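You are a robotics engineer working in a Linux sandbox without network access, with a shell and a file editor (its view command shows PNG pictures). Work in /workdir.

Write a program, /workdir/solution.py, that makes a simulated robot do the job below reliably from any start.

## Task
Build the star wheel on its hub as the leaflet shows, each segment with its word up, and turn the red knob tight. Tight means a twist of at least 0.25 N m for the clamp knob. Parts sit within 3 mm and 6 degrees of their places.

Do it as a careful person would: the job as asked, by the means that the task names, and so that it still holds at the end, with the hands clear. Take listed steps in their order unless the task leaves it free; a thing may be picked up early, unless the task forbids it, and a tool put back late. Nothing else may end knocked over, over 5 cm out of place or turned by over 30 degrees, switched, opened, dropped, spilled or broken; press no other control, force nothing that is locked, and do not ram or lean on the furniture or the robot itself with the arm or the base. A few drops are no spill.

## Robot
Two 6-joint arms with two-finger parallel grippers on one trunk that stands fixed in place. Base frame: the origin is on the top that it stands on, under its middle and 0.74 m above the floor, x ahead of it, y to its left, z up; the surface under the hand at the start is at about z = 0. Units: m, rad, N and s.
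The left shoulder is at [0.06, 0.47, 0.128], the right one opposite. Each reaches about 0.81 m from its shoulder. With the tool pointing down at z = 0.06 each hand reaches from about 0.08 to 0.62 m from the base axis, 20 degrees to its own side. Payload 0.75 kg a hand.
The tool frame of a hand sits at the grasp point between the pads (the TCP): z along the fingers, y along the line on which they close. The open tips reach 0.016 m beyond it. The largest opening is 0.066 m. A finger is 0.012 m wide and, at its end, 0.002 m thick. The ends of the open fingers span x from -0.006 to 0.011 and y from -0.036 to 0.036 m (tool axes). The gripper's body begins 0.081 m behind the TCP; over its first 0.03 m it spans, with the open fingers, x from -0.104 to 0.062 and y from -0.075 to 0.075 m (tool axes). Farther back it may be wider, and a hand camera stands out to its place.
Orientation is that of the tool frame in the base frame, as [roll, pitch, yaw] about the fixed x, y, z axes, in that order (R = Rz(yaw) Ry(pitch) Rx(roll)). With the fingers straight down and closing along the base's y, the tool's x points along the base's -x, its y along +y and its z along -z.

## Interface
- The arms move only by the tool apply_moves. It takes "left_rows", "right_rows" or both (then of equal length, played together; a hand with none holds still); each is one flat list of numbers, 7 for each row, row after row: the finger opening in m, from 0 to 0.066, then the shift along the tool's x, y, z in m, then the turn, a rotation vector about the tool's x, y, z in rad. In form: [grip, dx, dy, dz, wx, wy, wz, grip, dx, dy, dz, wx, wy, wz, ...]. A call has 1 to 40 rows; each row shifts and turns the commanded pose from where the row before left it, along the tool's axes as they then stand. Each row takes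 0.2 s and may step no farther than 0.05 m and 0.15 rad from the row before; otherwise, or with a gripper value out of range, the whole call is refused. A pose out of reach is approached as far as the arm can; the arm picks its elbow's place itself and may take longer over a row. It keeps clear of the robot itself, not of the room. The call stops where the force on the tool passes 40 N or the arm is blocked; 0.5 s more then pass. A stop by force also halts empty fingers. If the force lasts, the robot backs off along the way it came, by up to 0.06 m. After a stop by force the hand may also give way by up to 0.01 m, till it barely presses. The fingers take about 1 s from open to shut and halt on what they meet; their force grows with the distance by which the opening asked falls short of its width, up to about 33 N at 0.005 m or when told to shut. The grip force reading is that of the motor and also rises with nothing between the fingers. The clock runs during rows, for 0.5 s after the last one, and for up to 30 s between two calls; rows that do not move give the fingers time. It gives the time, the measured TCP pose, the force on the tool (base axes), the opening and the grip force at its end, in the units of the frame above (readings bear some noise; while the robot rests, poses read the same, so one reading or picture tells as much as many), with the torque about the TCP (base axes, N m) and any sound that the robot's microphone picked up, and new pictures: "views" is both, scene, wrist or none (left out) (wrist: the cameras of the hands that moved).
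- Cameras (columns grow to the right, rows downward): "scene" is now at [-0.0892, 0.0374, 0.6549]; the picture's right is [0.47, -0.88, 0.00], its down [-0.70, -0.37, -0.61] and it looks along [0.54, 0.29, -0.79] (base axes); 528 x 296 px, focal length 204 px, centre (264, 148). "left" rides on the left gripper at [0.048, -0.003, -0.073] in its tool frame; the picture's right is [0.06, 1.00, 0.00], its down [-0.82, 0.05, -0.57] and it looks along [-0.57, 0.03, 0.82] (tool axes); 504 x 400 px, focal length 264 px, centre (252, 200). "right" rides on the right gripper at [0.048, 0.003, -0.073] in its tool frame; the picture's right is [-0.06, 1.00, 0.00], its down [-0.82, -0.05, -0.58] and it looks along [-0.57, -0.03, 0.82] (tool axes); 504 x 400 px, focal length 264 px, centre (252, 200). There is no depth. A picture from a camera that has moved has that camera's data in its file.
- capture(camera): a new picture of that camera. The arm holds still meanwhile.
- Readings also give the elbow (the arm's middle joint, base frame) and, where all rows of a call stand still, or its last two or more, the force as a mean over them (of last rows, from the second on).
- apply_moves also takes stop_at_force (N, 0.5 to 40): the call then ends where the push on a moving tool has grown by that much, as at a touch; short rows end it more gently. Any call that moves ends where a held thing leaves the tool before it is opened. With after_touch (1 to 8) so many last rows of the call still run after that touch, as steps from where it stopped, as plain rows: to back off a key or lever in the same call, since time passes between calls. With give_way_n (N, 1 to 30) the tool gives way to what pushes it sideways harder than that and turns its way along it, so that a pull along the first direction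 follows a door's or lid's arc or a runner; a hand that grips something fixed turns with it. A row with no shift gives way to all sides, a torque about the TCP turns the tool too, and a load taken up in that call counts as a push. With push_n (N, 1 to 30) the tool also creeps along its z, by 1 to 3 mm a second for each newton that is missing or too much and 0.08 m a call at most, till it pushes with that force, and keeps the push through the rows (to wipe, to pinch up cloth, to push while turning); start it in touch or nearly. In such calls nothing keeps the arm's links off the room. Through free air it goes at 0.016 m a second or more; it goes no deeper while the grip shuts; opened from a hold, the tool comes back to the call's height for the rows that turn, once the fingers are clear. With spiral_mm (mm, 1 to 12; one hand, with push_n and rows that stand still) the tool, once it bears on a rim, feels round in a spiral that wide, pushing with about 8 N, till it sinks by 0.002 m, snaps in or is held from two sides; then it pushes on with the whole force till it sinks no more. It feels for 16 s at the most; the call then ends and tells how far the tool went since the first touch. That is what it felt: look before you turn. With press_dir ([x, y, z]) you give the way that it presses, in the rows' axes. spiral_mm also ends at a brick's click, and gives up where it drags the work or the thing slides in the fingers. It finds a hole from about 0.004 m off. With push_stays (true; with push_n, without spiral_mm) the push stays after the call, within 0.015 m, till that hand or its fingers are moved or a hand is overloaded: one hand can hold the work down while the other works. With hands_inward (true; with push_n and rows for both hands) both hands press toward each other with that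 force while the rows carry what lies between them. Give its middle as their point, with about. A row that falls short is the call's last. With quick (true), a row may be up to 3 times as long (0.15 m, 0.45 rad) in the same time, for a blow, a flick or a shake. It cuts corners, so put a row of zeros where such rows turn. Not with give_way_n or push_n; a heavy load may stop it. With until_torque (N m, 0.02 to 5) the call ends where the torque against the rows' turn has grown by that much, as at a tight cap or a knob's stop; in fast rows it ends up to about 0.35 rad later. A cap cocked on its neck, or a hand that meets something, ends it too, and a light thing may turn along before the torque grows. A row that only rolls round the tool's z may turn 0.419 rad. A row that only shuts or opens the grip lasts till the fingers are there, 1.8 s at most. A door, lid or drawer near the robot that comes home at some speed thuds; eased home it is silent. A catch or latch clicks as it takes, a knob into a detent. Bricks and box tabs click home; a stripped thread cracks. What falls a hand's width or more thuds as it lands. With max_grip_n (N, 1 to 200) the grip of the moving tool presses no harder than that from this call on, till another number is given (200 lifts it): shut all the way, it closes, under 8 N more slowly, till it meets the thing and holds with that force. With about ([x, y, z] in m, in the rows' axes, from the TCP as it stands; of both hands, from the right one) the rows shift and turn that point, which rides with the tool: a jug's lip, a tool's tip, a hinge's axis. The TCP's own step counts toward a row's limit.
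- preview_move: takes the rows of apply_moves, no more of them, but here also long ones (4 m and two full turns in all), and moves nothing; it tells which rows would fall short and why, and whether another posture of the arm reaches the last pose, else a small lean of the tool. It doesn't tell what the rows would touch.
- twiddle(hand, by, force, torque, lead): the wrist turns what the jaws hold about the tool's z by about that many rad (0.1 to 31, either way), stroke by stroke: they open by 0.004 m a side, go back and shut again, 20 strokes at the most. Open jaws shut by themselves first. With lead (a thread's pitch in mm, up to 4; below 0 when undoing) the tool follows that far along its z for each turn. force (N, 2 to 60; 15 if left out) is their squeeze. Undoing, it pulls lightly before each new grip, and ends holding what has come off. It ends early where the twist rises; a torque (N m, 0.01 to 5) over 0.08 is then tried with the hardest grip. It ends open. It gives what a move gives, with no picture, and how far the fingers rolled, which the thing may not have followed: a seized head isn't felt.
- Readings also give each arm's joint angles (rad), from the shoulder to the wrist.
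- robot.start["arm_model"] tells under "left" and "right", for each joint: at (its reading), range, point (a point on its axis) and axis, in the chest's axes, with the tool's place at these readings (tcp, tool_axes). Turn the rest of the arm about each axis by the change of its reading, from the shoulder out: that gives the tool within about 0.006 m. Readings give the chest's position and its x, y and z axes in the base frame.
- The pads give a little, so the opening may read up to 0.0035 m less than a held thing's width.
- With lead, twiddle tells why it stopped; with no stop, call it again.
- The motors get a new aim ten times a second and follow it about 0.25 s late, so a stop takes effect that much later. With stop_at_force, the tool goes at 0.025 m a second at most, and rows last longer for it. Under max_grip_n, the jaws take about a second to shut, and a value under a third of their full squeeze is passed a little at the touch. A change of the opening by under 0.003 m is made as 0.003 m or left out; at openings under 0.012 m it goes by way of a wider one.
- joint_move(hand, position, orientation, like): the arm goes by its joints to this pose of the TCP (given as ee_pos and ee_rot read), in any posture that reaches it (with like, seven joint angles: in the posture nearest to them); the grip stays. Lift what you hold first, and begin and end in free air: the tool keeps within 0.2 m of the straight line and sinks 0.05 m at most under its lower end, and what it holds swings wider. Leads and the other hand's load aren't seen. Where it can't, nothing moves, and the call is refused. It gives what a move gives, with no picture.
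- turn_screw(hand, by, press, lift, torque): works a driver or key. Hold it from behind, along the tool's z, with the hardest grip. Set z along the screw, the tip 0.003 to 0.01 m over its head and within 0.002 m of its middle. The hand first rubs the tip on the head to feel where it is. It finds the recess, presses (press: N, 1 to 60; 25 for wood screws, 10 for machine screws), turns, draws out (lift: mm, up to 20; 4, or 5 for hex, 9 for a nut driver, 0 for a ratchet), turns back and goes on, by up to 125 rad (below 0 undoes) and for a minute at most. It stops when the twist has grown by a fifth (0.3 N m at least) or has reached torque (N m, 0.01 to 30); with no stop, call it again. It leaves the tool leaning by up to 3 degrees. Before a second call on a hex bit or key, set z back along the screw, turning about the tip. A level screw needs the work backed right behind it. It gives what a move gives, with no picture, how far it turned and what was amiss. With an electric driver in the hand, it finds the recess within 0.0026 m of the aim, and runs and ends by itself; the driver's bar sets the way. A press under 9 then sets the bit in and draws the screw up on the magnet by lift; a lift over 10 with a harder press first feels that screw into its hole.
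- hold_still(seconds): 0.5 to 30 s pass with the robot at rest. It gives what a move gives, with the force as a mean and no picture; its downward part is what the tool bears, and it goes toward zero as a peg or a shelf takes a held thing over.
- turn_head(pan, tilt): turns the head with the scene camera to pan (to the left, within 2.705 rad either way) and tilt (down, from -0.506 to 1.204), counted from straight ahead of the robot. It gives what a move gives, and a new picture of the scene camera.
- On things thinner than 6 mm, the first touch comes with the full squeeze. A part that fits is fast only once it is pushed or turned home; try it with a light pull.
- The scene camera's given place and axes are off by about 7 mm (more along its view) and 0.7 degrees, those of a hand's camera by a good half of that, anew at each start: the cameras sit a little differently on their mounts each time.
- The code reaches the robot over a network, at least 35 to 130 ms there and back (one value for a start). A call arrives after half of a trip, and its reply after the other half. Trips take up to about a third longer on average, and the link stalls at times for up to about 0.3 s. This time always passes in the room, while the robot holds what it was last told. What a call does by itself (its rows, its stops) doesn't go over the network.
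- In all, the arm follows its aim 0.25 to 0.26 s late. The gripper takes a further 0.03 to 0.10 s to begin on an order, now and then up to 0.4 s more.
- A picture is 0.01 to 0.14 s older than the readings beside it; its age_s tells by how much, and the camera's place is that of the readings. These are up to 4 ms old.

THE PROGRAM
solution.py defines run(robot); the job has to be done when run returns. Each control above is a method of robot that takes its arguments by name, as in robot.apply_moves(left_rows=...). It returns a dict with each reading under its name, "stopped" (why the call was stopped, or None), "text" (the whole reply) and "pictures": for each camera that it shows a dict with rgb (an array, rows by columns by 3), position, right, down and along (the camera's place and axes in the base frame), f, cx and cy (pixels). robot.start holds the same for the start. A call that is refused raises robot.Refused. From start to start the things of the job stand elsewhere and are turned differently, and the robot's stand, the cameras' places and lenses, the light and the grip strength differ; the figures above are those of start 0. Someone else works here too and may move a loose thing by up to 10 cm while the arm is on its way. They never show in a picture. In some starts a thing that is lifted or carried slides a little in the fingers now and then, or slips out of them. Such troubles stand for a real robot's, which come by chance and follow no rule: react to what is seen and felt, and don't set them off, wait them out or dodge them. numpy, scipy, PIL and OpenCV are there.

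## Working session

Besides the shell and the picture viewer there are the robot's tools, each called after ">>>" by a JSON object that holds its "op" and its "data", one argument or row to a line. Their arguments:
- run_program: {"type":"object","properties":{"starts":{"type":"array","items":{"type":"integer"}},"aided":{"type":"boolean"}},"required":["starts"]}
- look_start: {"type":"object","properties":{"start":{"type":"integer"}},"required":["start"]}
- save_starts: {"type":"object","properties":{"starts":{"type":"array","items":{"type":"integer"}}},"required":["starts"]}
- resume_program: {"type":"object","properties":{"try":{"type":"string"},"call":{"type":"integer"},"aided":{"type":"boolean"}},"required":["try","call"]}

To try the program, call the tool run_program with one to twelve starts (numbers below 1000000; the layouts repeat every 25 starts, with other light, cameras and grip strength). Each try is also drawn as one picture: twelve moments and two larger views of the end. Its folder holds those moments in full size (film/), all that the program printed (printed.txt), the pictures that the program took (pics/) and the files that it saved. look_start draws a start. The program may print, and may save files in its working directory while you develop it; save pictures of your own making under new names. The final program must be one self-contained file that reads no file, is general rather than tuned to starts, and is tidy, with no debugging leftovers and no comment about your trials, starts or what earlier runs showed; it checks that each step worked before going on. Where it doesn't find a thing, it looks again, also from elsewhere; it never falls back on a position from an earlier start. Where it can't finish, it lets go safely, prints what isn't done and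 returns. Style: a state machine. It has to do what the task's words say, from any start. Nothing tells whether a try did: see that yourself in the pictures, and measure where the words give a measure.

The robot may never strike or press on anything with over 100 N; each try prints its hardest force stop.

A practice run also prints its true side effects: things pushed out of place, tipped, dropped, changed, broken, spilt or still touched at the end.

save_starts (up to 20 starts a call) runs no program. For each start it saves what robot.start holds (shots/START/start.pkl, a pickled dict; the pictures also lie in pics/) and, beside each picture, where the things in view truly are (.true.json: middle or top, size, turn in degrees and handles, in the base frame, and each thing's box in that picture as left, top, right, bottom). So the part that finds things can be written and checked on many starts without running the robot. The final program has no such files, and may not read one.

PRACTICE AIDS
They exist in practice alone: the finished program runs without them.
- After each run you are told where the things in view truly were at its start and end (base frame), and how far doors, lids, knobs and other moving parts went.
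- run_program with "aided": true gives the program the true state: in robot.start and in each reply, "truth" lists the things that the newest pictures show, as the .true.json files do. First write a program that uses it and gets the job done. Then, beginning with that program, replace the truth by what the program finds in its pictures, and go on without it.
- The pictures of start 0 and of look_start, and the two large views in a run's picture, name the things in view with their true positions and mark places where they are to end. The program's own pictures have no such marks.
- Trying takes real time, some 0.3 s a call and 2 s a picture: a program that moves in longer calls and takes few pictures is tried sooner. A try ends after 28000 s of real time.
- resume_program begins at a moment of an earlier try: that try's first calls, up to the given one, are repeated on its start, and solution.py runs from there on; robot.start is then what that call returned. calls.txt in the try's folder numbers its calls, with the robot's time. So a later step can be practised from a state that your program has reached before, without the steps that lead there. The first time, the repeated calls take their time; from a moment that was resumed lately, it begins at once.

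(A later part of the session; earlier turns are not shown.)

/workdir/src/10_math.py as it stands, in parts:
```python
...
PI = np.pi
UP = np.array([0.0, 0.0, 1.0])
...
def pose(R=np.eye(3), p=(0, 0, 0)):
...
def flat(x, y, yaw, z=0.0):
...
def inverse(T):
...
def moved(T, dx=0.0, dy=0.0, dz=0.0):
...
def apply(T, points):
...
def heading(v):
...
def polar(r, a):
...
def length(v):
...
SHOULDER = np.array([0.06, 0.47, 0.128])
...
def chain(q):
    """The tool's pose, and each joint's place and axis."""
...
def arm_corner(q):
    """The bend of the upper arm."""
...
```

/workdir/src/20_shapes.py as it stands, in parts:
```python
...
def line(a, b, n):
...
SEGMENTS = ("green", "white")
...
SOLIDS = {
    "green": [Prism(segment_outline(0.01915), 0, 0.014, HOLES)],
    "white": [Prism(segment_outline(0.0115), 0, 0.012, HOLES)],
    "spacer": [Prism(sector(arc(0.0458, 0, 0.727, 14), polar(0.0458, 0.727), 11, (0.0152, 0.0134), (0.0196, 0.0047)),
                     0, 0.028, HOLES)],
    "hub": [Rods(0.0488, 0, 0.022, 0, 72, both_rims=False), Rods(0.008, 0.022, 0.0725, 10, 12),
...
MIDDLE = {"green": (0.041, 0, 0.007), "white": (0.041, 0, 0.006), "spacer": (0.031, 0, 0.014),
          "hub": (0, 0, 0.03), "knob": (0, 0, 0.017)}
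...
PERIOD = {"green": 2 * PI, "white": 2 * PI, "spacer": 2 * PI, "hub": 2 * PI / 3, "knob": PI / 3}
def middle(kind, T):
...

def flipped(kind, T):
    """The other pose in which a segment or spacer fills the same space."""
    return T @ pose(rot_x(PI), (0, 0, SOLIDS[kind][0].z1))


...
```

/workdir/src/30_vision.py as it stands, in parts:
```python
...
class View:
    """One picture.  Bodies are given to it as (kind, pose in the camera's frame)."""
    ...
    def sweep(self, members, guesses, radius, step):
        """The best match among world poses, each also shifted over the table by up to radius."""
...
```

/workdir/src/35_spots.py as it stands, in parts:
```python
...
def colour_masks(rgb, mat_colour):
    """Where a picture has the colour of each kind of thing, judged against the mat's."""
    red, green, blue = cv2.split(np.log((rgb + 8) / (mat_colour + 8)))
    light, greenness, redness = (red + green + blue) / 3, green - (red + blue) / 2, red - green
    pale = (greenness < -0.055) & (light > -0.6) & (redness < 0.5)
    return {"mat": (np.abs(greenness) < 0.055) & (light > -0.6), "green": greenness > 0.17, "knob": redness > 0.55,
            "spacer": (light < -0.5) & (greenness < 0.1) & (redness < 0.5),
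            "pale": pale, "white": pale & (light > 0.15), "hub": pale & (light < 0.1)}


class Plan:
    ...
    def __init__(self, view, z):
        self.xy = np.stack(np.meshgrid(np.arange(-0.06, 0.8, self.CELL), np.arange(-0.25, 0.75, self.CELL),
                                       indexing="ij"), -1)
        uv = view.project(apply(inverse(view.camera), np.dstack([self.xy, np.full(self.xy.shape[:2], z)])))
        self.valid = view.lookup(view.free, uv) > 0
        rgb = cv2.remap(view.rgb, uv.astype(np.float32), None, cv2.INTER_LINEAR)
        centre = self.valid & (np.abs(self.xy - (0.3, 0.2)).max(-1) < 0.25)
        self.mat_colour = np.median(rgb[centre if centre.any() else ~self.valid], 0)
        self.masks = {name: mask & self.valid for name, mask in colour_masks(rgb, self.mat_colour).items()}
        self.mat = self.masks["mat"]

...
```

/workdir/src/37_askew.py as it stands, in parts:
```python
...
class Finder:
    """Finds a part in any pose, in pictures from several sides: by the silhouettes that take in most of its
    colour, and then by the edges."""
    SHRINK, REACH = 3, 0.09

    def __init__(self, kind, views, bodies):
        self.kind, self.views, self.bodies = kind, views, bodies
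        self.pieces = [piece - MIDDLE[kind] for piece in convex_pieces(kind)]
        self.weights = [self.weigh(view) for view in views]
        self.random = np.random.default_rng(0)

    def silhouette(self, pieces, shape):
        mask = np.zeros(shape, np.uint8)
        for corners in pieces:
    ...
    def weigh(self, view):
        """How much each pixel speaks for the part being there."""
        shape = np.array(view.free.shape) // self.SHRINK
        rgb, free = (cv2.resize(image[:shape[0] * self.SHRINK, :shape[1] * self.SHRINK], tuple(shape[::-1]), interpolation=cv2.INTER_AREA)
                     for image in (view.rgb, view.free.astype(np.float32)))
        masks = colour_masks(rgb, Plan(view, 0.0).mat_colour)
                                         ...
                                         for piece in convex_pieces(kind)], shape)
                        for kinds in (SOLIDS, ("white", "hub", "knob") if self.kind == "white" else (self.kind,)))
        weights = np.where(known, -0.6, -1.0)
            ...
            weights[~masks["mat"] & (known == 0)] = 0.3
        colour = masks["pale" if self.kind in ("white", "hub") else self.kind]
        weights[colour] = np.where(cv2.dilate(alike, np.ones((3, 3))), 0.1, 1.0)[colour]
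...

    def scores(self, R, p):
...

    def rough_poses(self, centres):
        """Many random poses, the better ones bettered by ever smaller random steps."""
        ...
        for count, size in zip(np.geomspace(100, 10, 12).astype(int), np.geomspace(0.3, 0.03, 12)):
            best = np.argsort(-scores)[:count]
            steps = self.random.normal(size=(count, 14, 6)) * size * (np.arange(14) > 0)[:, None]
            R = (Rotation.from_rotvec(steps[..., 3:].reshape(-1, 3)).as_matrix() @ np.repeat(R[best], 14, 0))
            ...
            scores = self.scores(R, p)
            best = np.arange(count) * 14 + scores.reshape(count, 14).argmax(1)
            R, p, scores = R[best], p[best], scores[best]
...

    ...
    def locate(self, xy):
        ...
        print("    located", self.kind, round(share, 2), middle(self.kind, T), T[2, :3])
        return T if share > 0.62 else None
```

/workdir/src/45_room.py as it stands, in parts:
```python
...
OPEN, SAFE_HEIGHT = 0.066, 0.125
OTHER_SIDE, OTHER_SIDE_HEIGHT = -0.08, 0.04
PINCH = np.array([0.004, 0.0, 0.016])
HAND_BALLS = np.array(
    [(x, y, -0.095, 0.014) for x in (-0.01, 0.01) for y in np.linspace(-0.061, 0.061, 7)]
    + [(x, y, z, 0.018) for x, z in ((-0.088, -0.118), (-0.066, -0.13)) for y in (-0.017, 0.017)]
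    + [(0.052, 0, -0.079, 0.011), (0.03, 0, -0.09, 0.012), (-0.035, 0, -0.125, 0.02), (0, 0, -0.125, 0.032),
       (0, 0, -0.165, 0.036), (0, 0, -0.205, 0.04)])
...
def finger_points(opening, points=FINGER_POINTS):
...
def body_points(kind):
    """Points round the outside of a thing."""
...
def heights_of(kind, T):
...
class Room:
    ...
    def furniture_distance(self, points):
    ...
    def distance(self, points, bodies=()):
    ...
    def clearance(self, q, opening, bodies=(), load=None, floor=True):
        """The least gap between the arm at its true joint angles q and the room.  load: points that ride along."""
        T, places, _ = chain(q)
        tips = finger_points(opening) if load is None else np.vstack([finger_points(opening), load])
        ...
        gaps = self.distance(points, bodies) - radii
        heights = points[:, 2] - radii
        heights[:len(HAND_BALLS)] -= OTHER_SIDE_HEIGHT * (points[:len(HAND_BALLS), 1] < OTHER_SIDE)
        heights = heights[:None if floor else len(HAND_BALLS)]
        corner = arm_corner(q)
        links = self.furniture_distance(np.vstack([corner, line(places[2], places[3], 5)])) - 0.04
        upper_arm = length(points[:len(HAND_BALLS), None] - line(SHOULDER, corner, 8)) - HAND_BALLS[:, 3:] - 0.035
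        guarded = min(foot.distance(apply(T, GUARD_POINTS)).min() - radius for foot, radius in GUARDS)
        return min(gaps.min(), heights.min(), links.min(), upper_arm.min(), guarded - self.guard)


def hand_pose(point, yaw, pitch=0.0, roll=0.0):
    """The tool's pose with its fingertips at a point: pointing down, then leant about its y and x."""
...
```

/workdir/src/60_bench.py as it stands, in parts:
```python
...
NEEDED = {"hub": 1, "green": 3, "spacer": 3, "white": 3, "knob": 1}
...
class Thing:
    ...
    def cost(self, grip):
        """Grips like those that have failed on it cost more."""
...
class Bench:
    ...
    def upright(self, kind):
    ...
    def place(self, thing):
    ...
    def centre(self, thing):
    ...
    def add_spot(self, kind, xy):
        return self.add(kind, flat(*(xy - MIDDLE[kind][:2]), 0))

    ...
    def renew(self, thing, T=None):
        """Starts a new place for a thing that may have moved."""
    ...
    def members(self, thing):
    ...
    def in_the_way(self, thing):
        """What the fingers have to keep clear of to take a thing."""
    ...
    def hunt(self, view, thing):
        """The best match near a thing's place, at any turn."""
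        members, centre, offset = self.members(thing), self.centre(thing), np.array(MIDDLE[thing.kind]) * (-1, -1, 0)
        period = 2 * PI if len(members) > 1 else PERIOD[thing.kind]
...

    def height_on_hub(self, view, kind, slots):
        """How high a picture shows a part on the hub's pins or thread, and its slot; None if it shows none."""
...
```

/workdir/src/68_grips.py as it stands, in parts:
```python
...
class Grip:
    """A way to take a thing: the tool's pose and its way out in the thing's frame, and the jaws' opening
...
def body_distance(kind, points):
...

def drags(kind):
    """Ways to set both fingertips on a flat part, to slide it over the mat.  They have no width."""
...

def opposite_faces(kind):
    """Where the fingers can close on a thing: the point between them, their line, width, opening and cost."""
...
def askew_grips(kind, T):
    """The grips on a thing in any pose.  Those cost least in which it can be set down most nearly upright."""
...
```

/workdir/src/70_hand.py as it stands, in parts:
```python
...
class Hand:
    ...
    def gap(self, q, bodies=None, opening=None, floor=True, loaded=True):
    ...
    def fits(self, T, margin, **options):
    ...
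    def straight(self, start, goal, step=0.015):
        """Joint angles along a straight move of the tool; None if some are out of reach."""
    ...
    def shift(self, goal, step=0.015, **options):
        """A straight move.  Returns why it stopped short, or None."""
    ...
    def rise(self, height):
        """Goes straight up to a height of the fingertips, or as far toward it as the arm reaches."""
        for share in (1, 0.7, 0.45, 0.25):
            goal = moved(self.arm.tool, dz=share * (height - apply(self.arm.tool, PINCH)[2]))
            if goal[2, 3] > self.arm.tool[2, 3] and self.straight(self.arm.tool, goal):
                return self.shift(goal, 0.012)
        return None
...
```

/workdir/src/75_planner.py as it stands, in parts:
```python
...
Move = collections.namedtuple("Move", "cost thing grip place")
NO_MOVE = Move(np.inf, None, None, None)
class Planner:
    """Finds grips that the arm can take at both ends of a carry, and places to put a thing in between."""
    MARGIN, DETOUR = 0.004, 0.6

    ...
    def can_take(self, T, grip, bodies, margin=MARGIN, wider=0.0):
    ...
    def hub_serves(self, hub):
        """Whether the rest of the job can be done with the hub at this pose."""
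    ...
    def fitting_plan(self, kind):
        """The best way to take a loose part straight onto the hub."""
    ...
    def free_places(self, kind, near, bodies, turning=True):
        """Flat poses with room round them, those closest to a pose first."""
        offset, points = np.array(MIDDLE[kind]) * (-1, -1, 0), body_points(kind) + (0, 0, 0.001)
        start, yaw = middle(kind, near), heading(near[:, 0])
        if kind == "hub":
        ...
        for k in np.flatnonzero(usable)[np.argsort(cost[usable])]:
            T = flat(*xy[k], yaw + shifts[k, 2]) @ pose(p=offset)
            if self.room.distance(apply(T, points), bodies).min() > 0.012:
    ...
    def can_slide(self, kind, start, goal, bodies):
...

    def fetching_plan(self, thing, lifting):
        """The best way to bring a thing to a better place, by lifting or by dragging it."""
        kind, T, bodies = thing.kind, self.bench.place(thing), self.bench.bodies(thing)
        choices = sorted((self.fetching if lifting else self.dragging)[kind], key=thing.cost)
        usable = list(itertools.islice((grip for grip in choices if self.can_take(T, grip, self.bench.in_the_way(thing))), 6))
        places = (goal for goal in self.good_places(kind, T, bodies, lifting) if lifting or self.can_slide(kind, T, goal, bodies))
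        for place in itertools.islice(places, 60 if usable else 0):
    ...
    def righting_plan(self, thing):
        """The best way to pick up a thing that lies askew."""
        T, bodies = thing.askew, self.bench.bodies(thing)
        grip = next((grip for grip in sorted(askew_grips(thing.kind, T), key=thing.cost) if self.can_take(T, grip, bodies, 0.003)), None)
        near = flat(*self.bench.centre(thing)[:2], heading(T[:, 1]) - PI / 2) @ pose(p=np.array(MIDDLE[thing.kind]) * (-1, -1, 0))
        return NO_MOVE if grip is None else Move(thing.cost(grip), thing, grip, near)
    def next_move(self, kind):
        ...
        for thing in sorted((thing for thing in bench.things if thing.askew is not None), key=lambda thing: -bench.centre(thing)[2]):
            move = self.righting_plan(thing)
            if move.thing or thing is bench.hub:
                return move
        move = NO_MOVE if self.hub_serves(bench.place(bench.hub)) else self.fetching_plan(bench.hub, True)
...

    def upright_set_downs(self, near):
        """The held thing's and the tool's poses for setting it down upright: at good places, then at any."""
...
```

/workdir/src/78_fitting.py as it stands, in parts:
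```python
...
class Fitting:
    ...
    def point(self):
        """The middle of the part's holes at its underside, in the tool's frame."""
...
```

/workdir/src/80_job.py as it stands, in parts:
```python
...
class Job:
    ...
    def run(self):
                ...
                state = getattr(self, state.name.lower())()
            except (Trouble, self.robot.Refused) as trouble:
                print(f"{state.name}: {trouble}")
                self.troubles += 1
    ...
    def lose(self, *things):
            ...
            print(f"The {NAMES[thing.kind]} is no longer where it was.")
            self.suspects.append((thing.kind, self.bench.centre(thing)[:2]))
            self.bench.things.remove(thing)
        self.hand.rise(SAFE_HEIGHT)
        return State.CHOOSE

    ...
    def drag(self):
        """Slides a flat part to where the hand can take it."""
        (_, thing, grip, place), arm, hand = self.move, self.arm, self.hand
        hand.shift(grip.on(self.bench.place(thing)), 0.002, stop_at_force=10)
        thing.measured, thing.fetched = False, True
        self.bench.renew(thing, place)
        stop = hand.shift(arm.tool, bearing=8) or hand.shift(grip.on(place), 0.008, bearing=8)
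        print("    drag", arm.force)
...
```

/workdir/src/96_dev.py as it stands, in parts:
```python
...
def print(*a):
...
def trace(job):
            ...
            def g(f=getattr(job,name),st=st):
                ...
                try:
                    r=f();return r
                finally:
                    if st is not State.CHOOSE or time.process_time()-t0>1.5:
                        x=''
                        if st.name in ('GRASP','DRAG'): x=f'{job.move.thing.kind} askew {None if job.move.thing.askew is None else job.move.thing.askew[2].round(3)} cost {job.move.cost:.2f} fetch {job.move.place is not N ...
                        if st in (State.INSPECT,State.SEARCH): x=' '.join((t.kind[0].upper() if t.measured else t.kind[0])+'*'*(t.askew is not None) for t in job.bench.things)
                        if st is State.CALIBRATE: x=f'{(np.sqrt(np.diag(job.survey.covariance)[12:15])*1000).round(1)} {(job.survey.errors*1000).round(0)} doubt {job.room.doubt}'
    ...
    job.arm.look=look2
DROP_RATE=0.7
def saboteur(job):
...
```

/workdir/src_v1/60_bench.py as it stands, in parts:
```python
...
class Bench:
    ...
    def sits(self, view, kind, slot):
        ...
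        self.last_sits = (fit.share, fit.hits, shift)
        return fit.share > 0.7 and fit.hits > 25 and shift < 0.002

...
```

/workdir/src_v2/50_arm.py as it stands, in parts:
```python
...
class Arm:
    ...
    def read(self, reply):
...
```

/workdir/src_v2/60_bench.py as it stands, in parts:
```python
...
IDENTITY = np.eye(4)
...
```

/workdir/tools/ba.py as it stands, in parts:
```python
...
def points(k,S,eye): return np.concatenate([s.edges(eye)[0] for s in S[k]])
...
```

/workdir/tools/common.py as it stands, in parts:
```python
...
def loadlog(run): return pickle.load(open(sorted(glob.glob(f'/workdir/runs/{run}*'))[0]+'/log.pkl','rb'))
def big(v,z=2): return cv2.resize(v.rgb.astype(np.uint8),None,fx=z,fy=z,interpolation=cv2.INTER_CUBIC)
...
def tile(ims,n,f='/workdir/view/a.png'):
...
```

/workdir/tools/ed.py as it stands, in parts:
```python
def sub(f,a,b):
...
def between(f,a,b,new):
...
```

```bash
cd /workdir; cat tools/ed.py; cat > /tmp/e.py <<'E'
exec(open('/workdir/tools/ed.py').read())
sub('35_spots.py','''            "pale": pale, "white": pale & (light > 0.15), "hub": pale & (light < 0.1)}''',
'''            "pale": pale, "white": pale & (light > 0.15), "hub": pale & (light < 0.1),
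            "dark": ((greenness < -0.055) & (light < 0) | (greenness < 0.1) & (light < -1.1)) & (redness < 0.5)}''')
sub('35_spots.py','''centre = self.valid & (np.abs(self.xy - (0.3, 0.2)).max(-1) < 0.25)''',
'''centre = self.valid & (np.abs(self.xy - (0.3, 0.2)).max(-1) < 0.25) & (length(self.xy - SHOULDER[:2]) > 0.17)''')
sub('37_askew.py','''    SHRINK, REACH = 3, 0.09
''','''    SHRINK, REACH = 3, 0.09
    COLOURS = {"green": "green", "knob": "knob", "spacer": "dark", "white": "pale", "hub": "pale"}
''')
sub('37_askew.py','''for kinds in (SOLIDS, ("white", "hub", "knob") if self.kind == "white" else (self.kind,)))''',
'''for kinds in (SOLIDS, (self.kind,) if self.kind in ("green", "knob") else set(SOLIDS) - {"green"}))''')
sub('37_askew.py','''masks["pale" if self.kind in ("white", "hub") else self.kind]''','''masks[self.COLOURS[self.kind]]''')
sub('37_askew.py','''            best = np.argsort(-scores)[:count]
            steps = self.random.normal(size=(count, 14, 6)) * size * (np.arange(14) > 0)[:, None]''',
'''            best = self.best_of_each(R, p, scores, count)
            steps = self.random.normal(size=(len(best), 14, 6)) * size * (np.arange(14) > 0)[:, None]''')
sub('37_askew.py','''best = np.arange(count) * 14 + scores.reshape(count, 14).argmax(1)''','''best = np.arange(len(best)) * 14 + scores.reshape(-1, 14).argmax(1)''')
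sub('37_askew.py','''    def rough_poses(self, centres):''','''    def best_of_each(self, R, p, scores, count):
        """The best poses, leaving out those that fill much the same space as a better one."""
        corners = np.vstack(self.pieces)
        corners = corners[np.linspace(0, len(corners) - 1, 24).astype(int)]
        chosen, clouds = [], np.empty((0, len(corners), 3))
        for k in np.argsort(-scores):
            cloud = corners @ R[k].T + p[k]
            if len(chosen) < count and np.all(length(clouds[:, :, None] - cloud).min(2).mean(1) > self.APART):
                chosen, clouds = chosen + [k], np.vstack([clouds, cloud[None]])
        return chosen

    def rough_poses(self, centres):''')
sub('37_askew.py','SHRINK, REACH = 3, 0.09','SHRINK, REACH, APART = 3, 0.09, 0.006')
sub('37_askew.py','share > 0.62','share > 0.7')
E
python3 /tmp/e.py; python3 tools/finds.py 022_start2 022_start3 | tr '\n' ' ' | sed 's/022_/\n022_/g' | cut -c1-200
```

```text
def sub(f,a,b):
    f='/workdir/src/'+f;s=open(f).read();assert s.count(a)==1,(f,a,s.count(a));open(f,'w').write(s.replace(a,b))
def between(f,a,b,new):
    f='/workdir/src/'+f;s=open(f).read();assert s.count(a)==1,(f,a,s.count(a));i=s.index(a);j=len(s) if b is None else s.index(b,i+1);open(f,'w').write(s[:i]+new+s[j:])

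022_start2 0 green [0.361 0.36 ] ([0.358, 0.361, 0.033], 90)     located green 0.94 [0.362  0.3609 0.0327] [ 0.9999 -0.0024  0.0098]       cpu 3.8 
022_start2 1 spacer [0.396 0.128] ([0.392, 0.13, 0.016], 90)     located spacer 0.83 [0.3953 0.1302 0.0145] [ 0.9999 -0.0011 -0.0159]       cpu 3.4 
022_start2 2 spacer [0.396 0.128] ([0.392, 0.13, 0.016], 90)     located spacer 0.83 [0.3953 0.1299 0.0154] [ 1.     -0.0036  0.0077]       cpu 2.7 
022_start2 3 spacer [ 0.303 -0.142] None     located spacer 0.3 [ 0.2734 -0.1534  0.0771] [-0.4782 -0.6551  0.585 ]       cpu 1.9 
022_start2 4 spacer [ 0.186 -0.25 ] None       cpu 0.1 
022_start2 5 spacer [0.396 0.128] ([0.392, 0.13, 0.016], 90)     located spacer 0.9 [0.3951 0.1299 0.0154] [ 1.      0.0025 -0.0072]       cpu 2.3 
022_start2 6 spacer [ 0.303 -0.142] None     located spacer 0.29 [ 0.2741 -0.1489  0.088 ] [0.5918 0.122  0.7968]       cpu 2.3 
022_start2 7 spacer [ 0.186 -0.25 ] None       cpu 0.2 
022_start2 8 spacer [ 0.303 -0.211] None     located spacer 0.0 [ 0.389 -0.125  0.072] [ 0.1958 -0.754  -0.627 ]       cpu 1.4 
022_start2 9 spacer [0.396 0.128] ([0.392, 0.13, 0.016], 90)     located spacer 0.87 [0.3948 0.1295 0.0155] [ 1.     -0.0012  0.007 ]       cpu 3.4 
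022_start2 10 spacer [0.207 0.233] ([0.204, 0.235, 0.02], 90)     located spacer 0.85 [0.2081 0.2347 0.0212] [ 0.6595 -0.7517  0.0061]       cpu 3.3 
022_start2 11 spacer [0.237 0.068] ([0.231, 0.052, 0.021], 75)     located spacer 0.81 [0.2343 0.0527 0.0216] [ 0.9376 -0.2152 -0.2732]       cpu 3.3 
022_start2 12 spacer [0.275 0.109] None     located spacer 0.87 [0.2343 0.0526 0.0218] [0.9417 0.2073 0.2649]       cpu 3.1 
022_start3 0 white [0.33  0.164] None     located white 0.31 [0.4236 0.1549 0.0278] [ 0.2784  0.2809 -0.9185]       cpu 3.8 
022_start3 1 green [0.45  0.221] ([0.472, 0.2, 0.018], 159)     located green 0.96 [0.4746 0.2033 0.0186] [-0.3508  0.0632  0.9343]       cpu 4.1 
```

```bash
cd /workdir; cat > /tmp/a.py <<'E'
exec(open('/workdir/tools/common.py').read())
L=loadlog('022_start2')
print(L[105][2]['stopped']); print(len(L[105][1]['left_rows'])//7, np.reshape(L[105][1]['left_rows'],(-1,7))[:2].round(4))
ims=[big(View(L[i][2]['pictures']['left']),1) for i in (99,103,108) if 'left' in L[i][2].get('pictures',{})]
print([(i,L[i][0]) for i in range(96,112)])
tile(ims,3)
E
python3 /tmp/a.py | cut -c1-450; grep -n -B3 -A6 "fingers met" runs/022_start2/trace.txt | cut -c1-160; grep -B4 -A3 -E "no free way|out of reach" runs/022_start3/trace.txt | grep -v word | cut -c1-130
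```

```text
stopped in row 4 (left hand): the force on the tool changed by as much as was asked; the commanded pose now lies on the row's line, as far along as the tool got
4 [[ 0.05   -0.0019 -0.0004  0.0038  0.0001  0.0041  0.002 ]
 [ 0.05   -0.0022  0.      0.0025 -0.0003 -0.      0.0006]]
[(96, 'capture'), (97, 'capture'), (98, 'apply_moves'), (99, 'capture'), (100, 'capture'), (101, 'apply_moves'), (102, 'apply_moves'), (103, 'capture'), (104, 'apply_moves'), (105, 'apply_moves'), (106, 'hold_still'), (107, 'apply_moves'), (108, 'apply_moves'), (109, 'apply_moves'), (110, 'apply_moves'), (111, 'capture')]
48-    word green 0.12 [ 0.0968 -0.1577]
49-[98] t=140 cpu=0.2 REACH 
50-[105] t=141 cpu=0.0 GRASP green askew [-0.006  0.001 -1.     0.014] cost 1.67 fetch True w 0.0496 slide None
51:GRASP: the fingers met something on their way down
52-[106] t=147 cpu=0.0 RECOVER 
53-    askew green 198 200 [-0.0008  0.0008  0.0004 -0.0007  0.007   0.0004]
54-    word green 0.2 [-0.0001  0.0587]
55-    askew green 166 169 [ 0.0001 -0.0008 -0.0002 -0.0006 -0.0014  0.0003]
56-[110] t=157 cpu=0.3 REACH 
57-[117] t=162 cpu=0.1 GRASP green askew [-0.     0.003 -1.     0.014] cost 1.73 fetch True w 0.037 slide [ 1. -2. -1. -4. -5. 21.]
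[605] t=815 cpu=0.4 REACH 
[612] t=822 cpu=0.1 GRASP white askew None cost 0.00 fetch False w 0.0512 slide [-1.  0. -0. -3.  4. -5.]
[619] t=822 cpu=4.1 INSERT 
INSERT: no free way to a place
[619] t=831 cpu=0.0 RECOVER 
    enter 0.0713 [ 1.3 -1.2  0.1]
    then 0.0713
--
[644] t=870 cpu=0.5 REACH 
[657] t=874 cpu=0.0 GRASP white askew None cost 0.35 fetch False w 0.0471 slide [ 0. -0. -0.  0.  0.  0.]
GRASP: a place is out of reach
[660] t=877 cpu=0.0 RECOVER 
[663] t=877 cpu=0.2 INSERT 
INSERT: no free way to a place
[663] t=880 cpu=0.0 RECOVER 
    enter 0.0721 [ 0.   0.6 -0.9]
    then 0.0726
```

View /workdir/view/a.png

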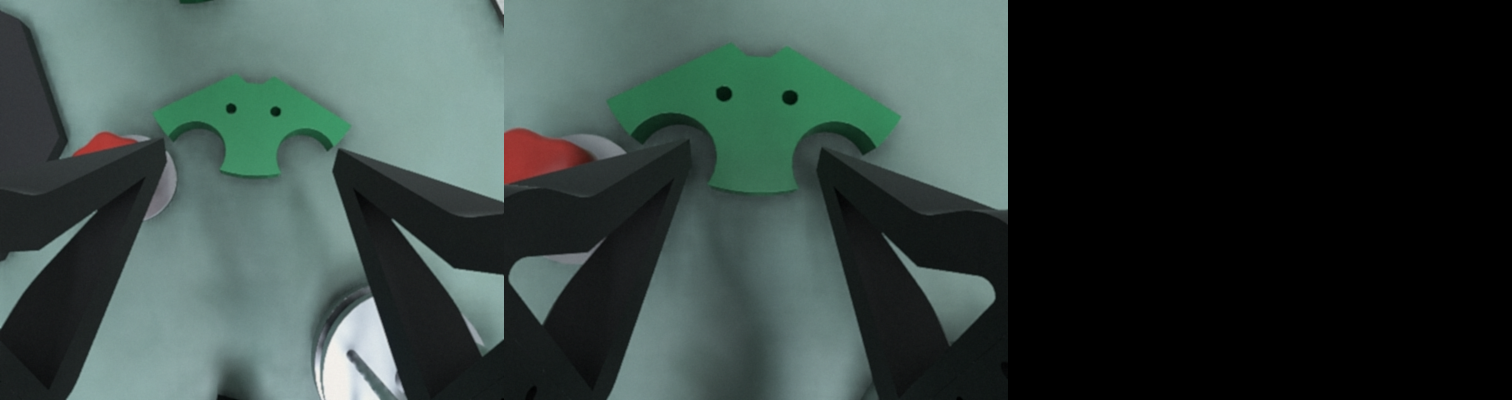

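```bash
cd /workdir; cp -r src src_v3; cat > /tmp/e.py <<'E'
exec(open('/workdir/tools/ed.py').read())
sub('45_room.py','''        heights = points[:, 2] - radii
        heights[:len(HAND_BALLS)] -= OTHER_SIDE_HEIGHT * (points[:len(HAND_BALLS), 1] < OTHER_SIDE)
        heights = heights[:None if floor else len(HAND_BALLS)]
        corner = arm_corner(q)
        links = self.furniture_distance(np.vstack([corner, line(places[2], places[3], 5)])) - 0.04
''','''        heights = (points[:, 2] - radii - OTHER_SIDE_HEIGHT * (points[:, 1] < OTHER_SIDE))[:None if floor else len(HAND_BALLS)]
        corner, sideways = arm_corner(q), 0.04 * axes[1]
        elbow = self.furniture_distance(np.array([p + side * sideways for p in (corner, places[2]) for side in (1, -1)])) - 0.022
        forearm = self.furniture_distance(line(places[2], places[3], 5)) - 0.04
''')
sub('45_room.py','T, places, _ = chain(q)','T, places, axes = chain(q)')
sub('45_room.py','heights.min(), links.min(), upper','heights.min(), elbow.min(), forearm.min(), upper')
sub('70_hand.py','''        """Goes straight up to a height of the fingertips, or as far toward it as the arm reaches."""
''','''        """Goes straight up to a height of the fingertips, or as far toward it as the arm has room."""
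        alone = {"bodies": [], "floor": False, "loaded": False}
        least = min(self.gap(self.arm.q, **alone), 0) - 0.003
''')
sub('70_hand.py','''self.straight(self.arm.tool, goal):
                return self.shift(goal, 0.012)''','''self.straight(self.arm.tool, goal) and self.fits(goal, least, **alone):
                return self.shift(goal, 0.012)''')
sub('37_askew.py','''            if len(chosen) < count and np.all(length(clouds[:, :, None] - cloud).min(2).mean(1) > self.APART):
                chosen, clouds = chosen + [k], np.vstack([clouds, cloud[None]])
''','''            if np.all(length(clouds[:, :, None] - cloud).min(2).mean(1) > self.APART):
                chosen, clouds = chosen + [k], np.vstack([clouds, cloud[None]])
            if len(chosen) == count:
                break
''')
sub('20_shapes.py','''def flipped(kind, T):''','''def upright_at(kind, xy, yaw):
    """A thing's pose on the table with its middle over a point."""
    return flat(*xy, yaw) @ flat(-MIDDLE[kind][0], 0, 0)


def upright_under(kind, T):
    return upright_at(kind, middle(kind, T)[:2], heading(T[:, 1]) - PI / 2)


def flipped(kind, T):''')
sub('60_bench.py','flat(*(xy - MIDDLE[kind][:2]), 0))','upright_at(kind, xy, 0))')
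between('60_bench.py','''        members, centre, offset = self.members(thing)''','''    def height_on_hub''','''        kind, members = thing.kind, self.members(thing)
        yaws = np.arange(0, 2 * PI if len(members) > 1 else PERIOD[kind], PI / 30)
        found = view.sweep(members, [upright_at(kind, self.centre(thing)[:2], yaw) for yaw in yaws], 0.036, 0.003)[1]
        yaws = heading(found[:, 0]) + np.linspace(-0.08, 0.08, 7)
        return view.sweep(members, [upright_at(kind, middle(kind, found)[:2], yaw) for yaw in yaws], 0.004, 0.001)[1]

''')
between('68_grips.py','def drags(kind):','def opposite_faces','''def drags(kind, T=IDENTITY):
    """Ways to set both fingertips on top of a thing in any pose, to slide it over the mat.  They have no width."""
    opening, found = 0.02 if kind in SEGMENTS else 0.012, []
    for offset in np.vstack([(0, 0), polar(0.015, line(0, 2 * PI, 6))]):
        column = middle(kind, T) + (*offset, 0) + np.arange(0.08, -0.02, -0.0005)[:, None] * UP
        inside = np.min([solid.distance(apply(inverse(T), column)) for solid in SOLIDS[kind]], 0) < 0.0003
        for yaw, pitch in itertools.product(line(0, 2 * PI, 16), np.radians((0, 20, -20, 35, -35, 50, -50))):
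            tool = inverse(T) @ hand_pose(column[inside.argmax()] + 0.0045 * abs(np.sin(pitch)) * UP, yaw, pitch)
            if inside.any() and body_distance(kind, apply(tool, finger_points(opening))) > -0.002:
                found.append(Grip(tool, None, opening, 0.4 + 0.3 * abs(pitch) + 20 * length(offset), T[2, :3]))
    return found


''')
sub('75_planner.py','''        offset, points = np.array(MIDDLE[kind]) * (-1, -1, 0), body_points(kind) + (0, 0, 0.001)
        start, yaw = middle(kind, near), heading(near[:, 0])''','''        points, start, yaw = body_points(kind) + (0, 0, 0.001), middle(kind, near), heading(near[:, 0])''')
sub('75_planner.py','T = flat(*xy[k], yaw + shifts[k, 2]) @ pose(p=offset)','T = upright_at(kind, xy[k], yaw + shifts[k, 2])')
between('75_planner.py','''        near = flat(*self.bench.centre(thing)[:2], heading''','''    def upright_set_downs''','''        return NO_MOVE if grip is None else Move(thing.cost(grip), thing, grip, upright_under(thing.kind, T))

    def freeing_plan(self, thing):
        """The best way to drag a thing that can't be taken to where it has more room."""
        kind, T, bodies = thing.kind, self.bench.place(thing), self.bench.bodies(thing)

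        def merit(goal):
            room = self.room.distance(apply(goal, body_points(kind) * (1, 1, 0.5)), bodies).min()
            return min(room, 0.05) - 0.3 * abs(length(middle(kind, goal)[:2] - SHOULDER[:2]) - 0.35)

        goals = [moved(T, *polar(r, a)) for r in (0.04, 0.07) for a in line(0, 2 * PI, 16)]
        goals = [goal for goal in goals if middle(kind, goal)[1] > min(0.02, middle(kind, T)[1]) and self.can_slide(kind, T, goal, bodies)]
        usable = self.usable_grips(thing, drags(kind, T))
        return next((Move(thing.cost(grip), thing, grip, goal) for goal in sorted(goals, key=merit, reverse=True) for grip in usable
                     if self.can_take(goal, grip, bodies)), NO_MOVE)

    def next_move(self, kind):
        bench = self.bench
        for thing in sorted((thing for thing in bench.things if thing.askew is not None), key=lambda thing: -bench.centre(thing)[2]):
            move = self.righting_plan(thing)
            move = move if move.thing and len(thing.tried) < 3 else max(move, self.freeing_plan(thing), key=lambda move: bool(move.thing))
            if move.thing or thing is bench.hub:
                return move
        move = NO_MOVE if self.hub_serves(bench.place(bench.hub)) else self.fetching_plan(bench.hub, True)
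        if move.cost < 3:
            return move
        moves = [self.fitting_plan(kind)]
        if moves[0].cost > self.DETOUR + 0.05:
            moves += [self.fetching_plan(thing, lifting) for thing in bench.upright(kind) for lifting in (True, False)]
        if not any(move.thing for move in moves):
            moves += [self.freeing_plan(thing) for thing in bench.upright(kind)]
        return min(moves, key=lambda move: move.cost)

''')
sub('75_planner.py','''            move = self.righting_plan(thing)
            move = move if move.thing and len(thing.tried) < 3 else max(move, self.freeing_plan(thing), key=lambda move: bool(move.thing))
''','''            move = min(self.righting_plan(thing), self.freeing_plan(thing), key=lambda move: move.cost)
''')
sub('75_planner.py','Move(thing.cost(grip), thing, grip, goal) for goal in sorted(goals, key=merit, reverse=True) for grip in usable\n                     if self.can_take','Move(thing.cost(grip) + self.LAST_RESORT, thing, grip, goal) for goal in sorted(goals, key=merit, reverse=True)\n                     for grip in usable if self.can_take')
sub('75_planner.py','MARGIN, DETOUR = 0.004, 0.6','MARGIN, DETOUR, LAST_RESORT = 0.004, 0.6, 3.0')
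sub('75_planner.py','''        choices = sorted((self.fetching if lifting else self.dragging)[kind], key=thing.cost)
        usable = list(itertools.islice((grip for grip in choices if self.can_take(T, grip, self.bench.in_the_way(thing))), 6))
''','''        usable = self.usable_grips(thing, (self.fetching if lifting else self.dragging)[kind])
''')
sub('75_planner.py','''    def fetching_plan(self, thing, lifting):''','''    def usable_grips(self, thing, choices, margin=MARGIN):
        """The best few grips in which the arm can take a thing where it is."""
        T, bodies = self.bench.place(thing), self.bench.in_the_way(thing)
        return list(itertools.islice((grip for grip in sorted(choices, key=thing.cost) if self.can_take(T, grip, bodies, margin)), 6))

    def fetching_plan(self, thing, lifting):''')
between('75_planner.py','''        T, bodies = thing.askew, self.bench.bodies(thing)''','''    def freeing_plan''','''        usable = self.usable_grips(thing, askew_grips(thing.kind, thing.askew), 0.003)
        return next((Move(thing.cost(grip), thing, grip, upright_under(thing.kind, thing.askew)) for grip in usable), NO_MOVE)

''')
sub('80_job.py','''        """Slides a flat part to where the hand can take it."""''','''        """Slides a thing to where the hand can take it."""''')
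sub('80_job.py','''        thing.measured, thing.fetched = False, True
        self.bench.renew(thing, place)
''','''        thing.askew, thing.measured, thing.fetched = None, False, True
        self.bench.renew(thing, upright_under(thing.kind, place))
''')
sub('80_job.py','''            self.suspects.append((thing.kind, self.bench.centre(thing)[:2]))
            self.bench.things.remove(thing)
        self.hand.rise(SAFE_HEIGHT)''','''            self.suspects.append((thing.kind, self.bench.centre(thing)[:2]))
            self.hand.headroom = max(self.hand.headroom, heights_of(thing.kind, self.bench.place(thing)).max() + 0.03)
            self.bench.things.remove(thing)
        self.hand.rise(SAFE_HEIGHT)''')
sub('80_job.py','''            except (Trouble, self.robot.Refused) as trouble:
                print(f"{state.name}: {trouble}")''','''            except Exception as trouble:
                print(f"{state.name}: {trouble}")''')
sub('80_job.py','''            except (Trouble, self.robot.Refused) as trouble:
                print(f"GIVE_UP''','''            except Exception as trouble:
                print(f"GIVE_UP''')
sub('96_dev.py','''                    r=f();return r
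''','''                    r=f();return r
                except Exception as e:
                    if not isinstance(e,Trouble):
                        import traceback;print('BUG',traceback.format_exc()[-600:])
                    raise
''')
sub('96_dev.py','DROP_RATE=0.7','DROP_RATE=0.0')
E
python3 /tmp/e.py; ./mk.sh; cat > /tmp/a.py <<'E'
exec(open('/workdir/tools/common.py').read())
for k in NEEDED:
    t=time.time();d=drags(k);print(k,len(d),round(time.time()-t,2),apply(d[0].tool,PINCH) if d else None)
E
python3 /tmp/a.py
```

```text
2407 solution.py
hub 326 0.18 [0.     0.     0.0915]
green 784 0.06 [0.041 0.    0.014]
spacer 672 0.08 [0.031 0.    0.028]
white 784 0.1 [0.041 0.    0.012]
knob 784 0.11 [0.    0.    0.035]
```

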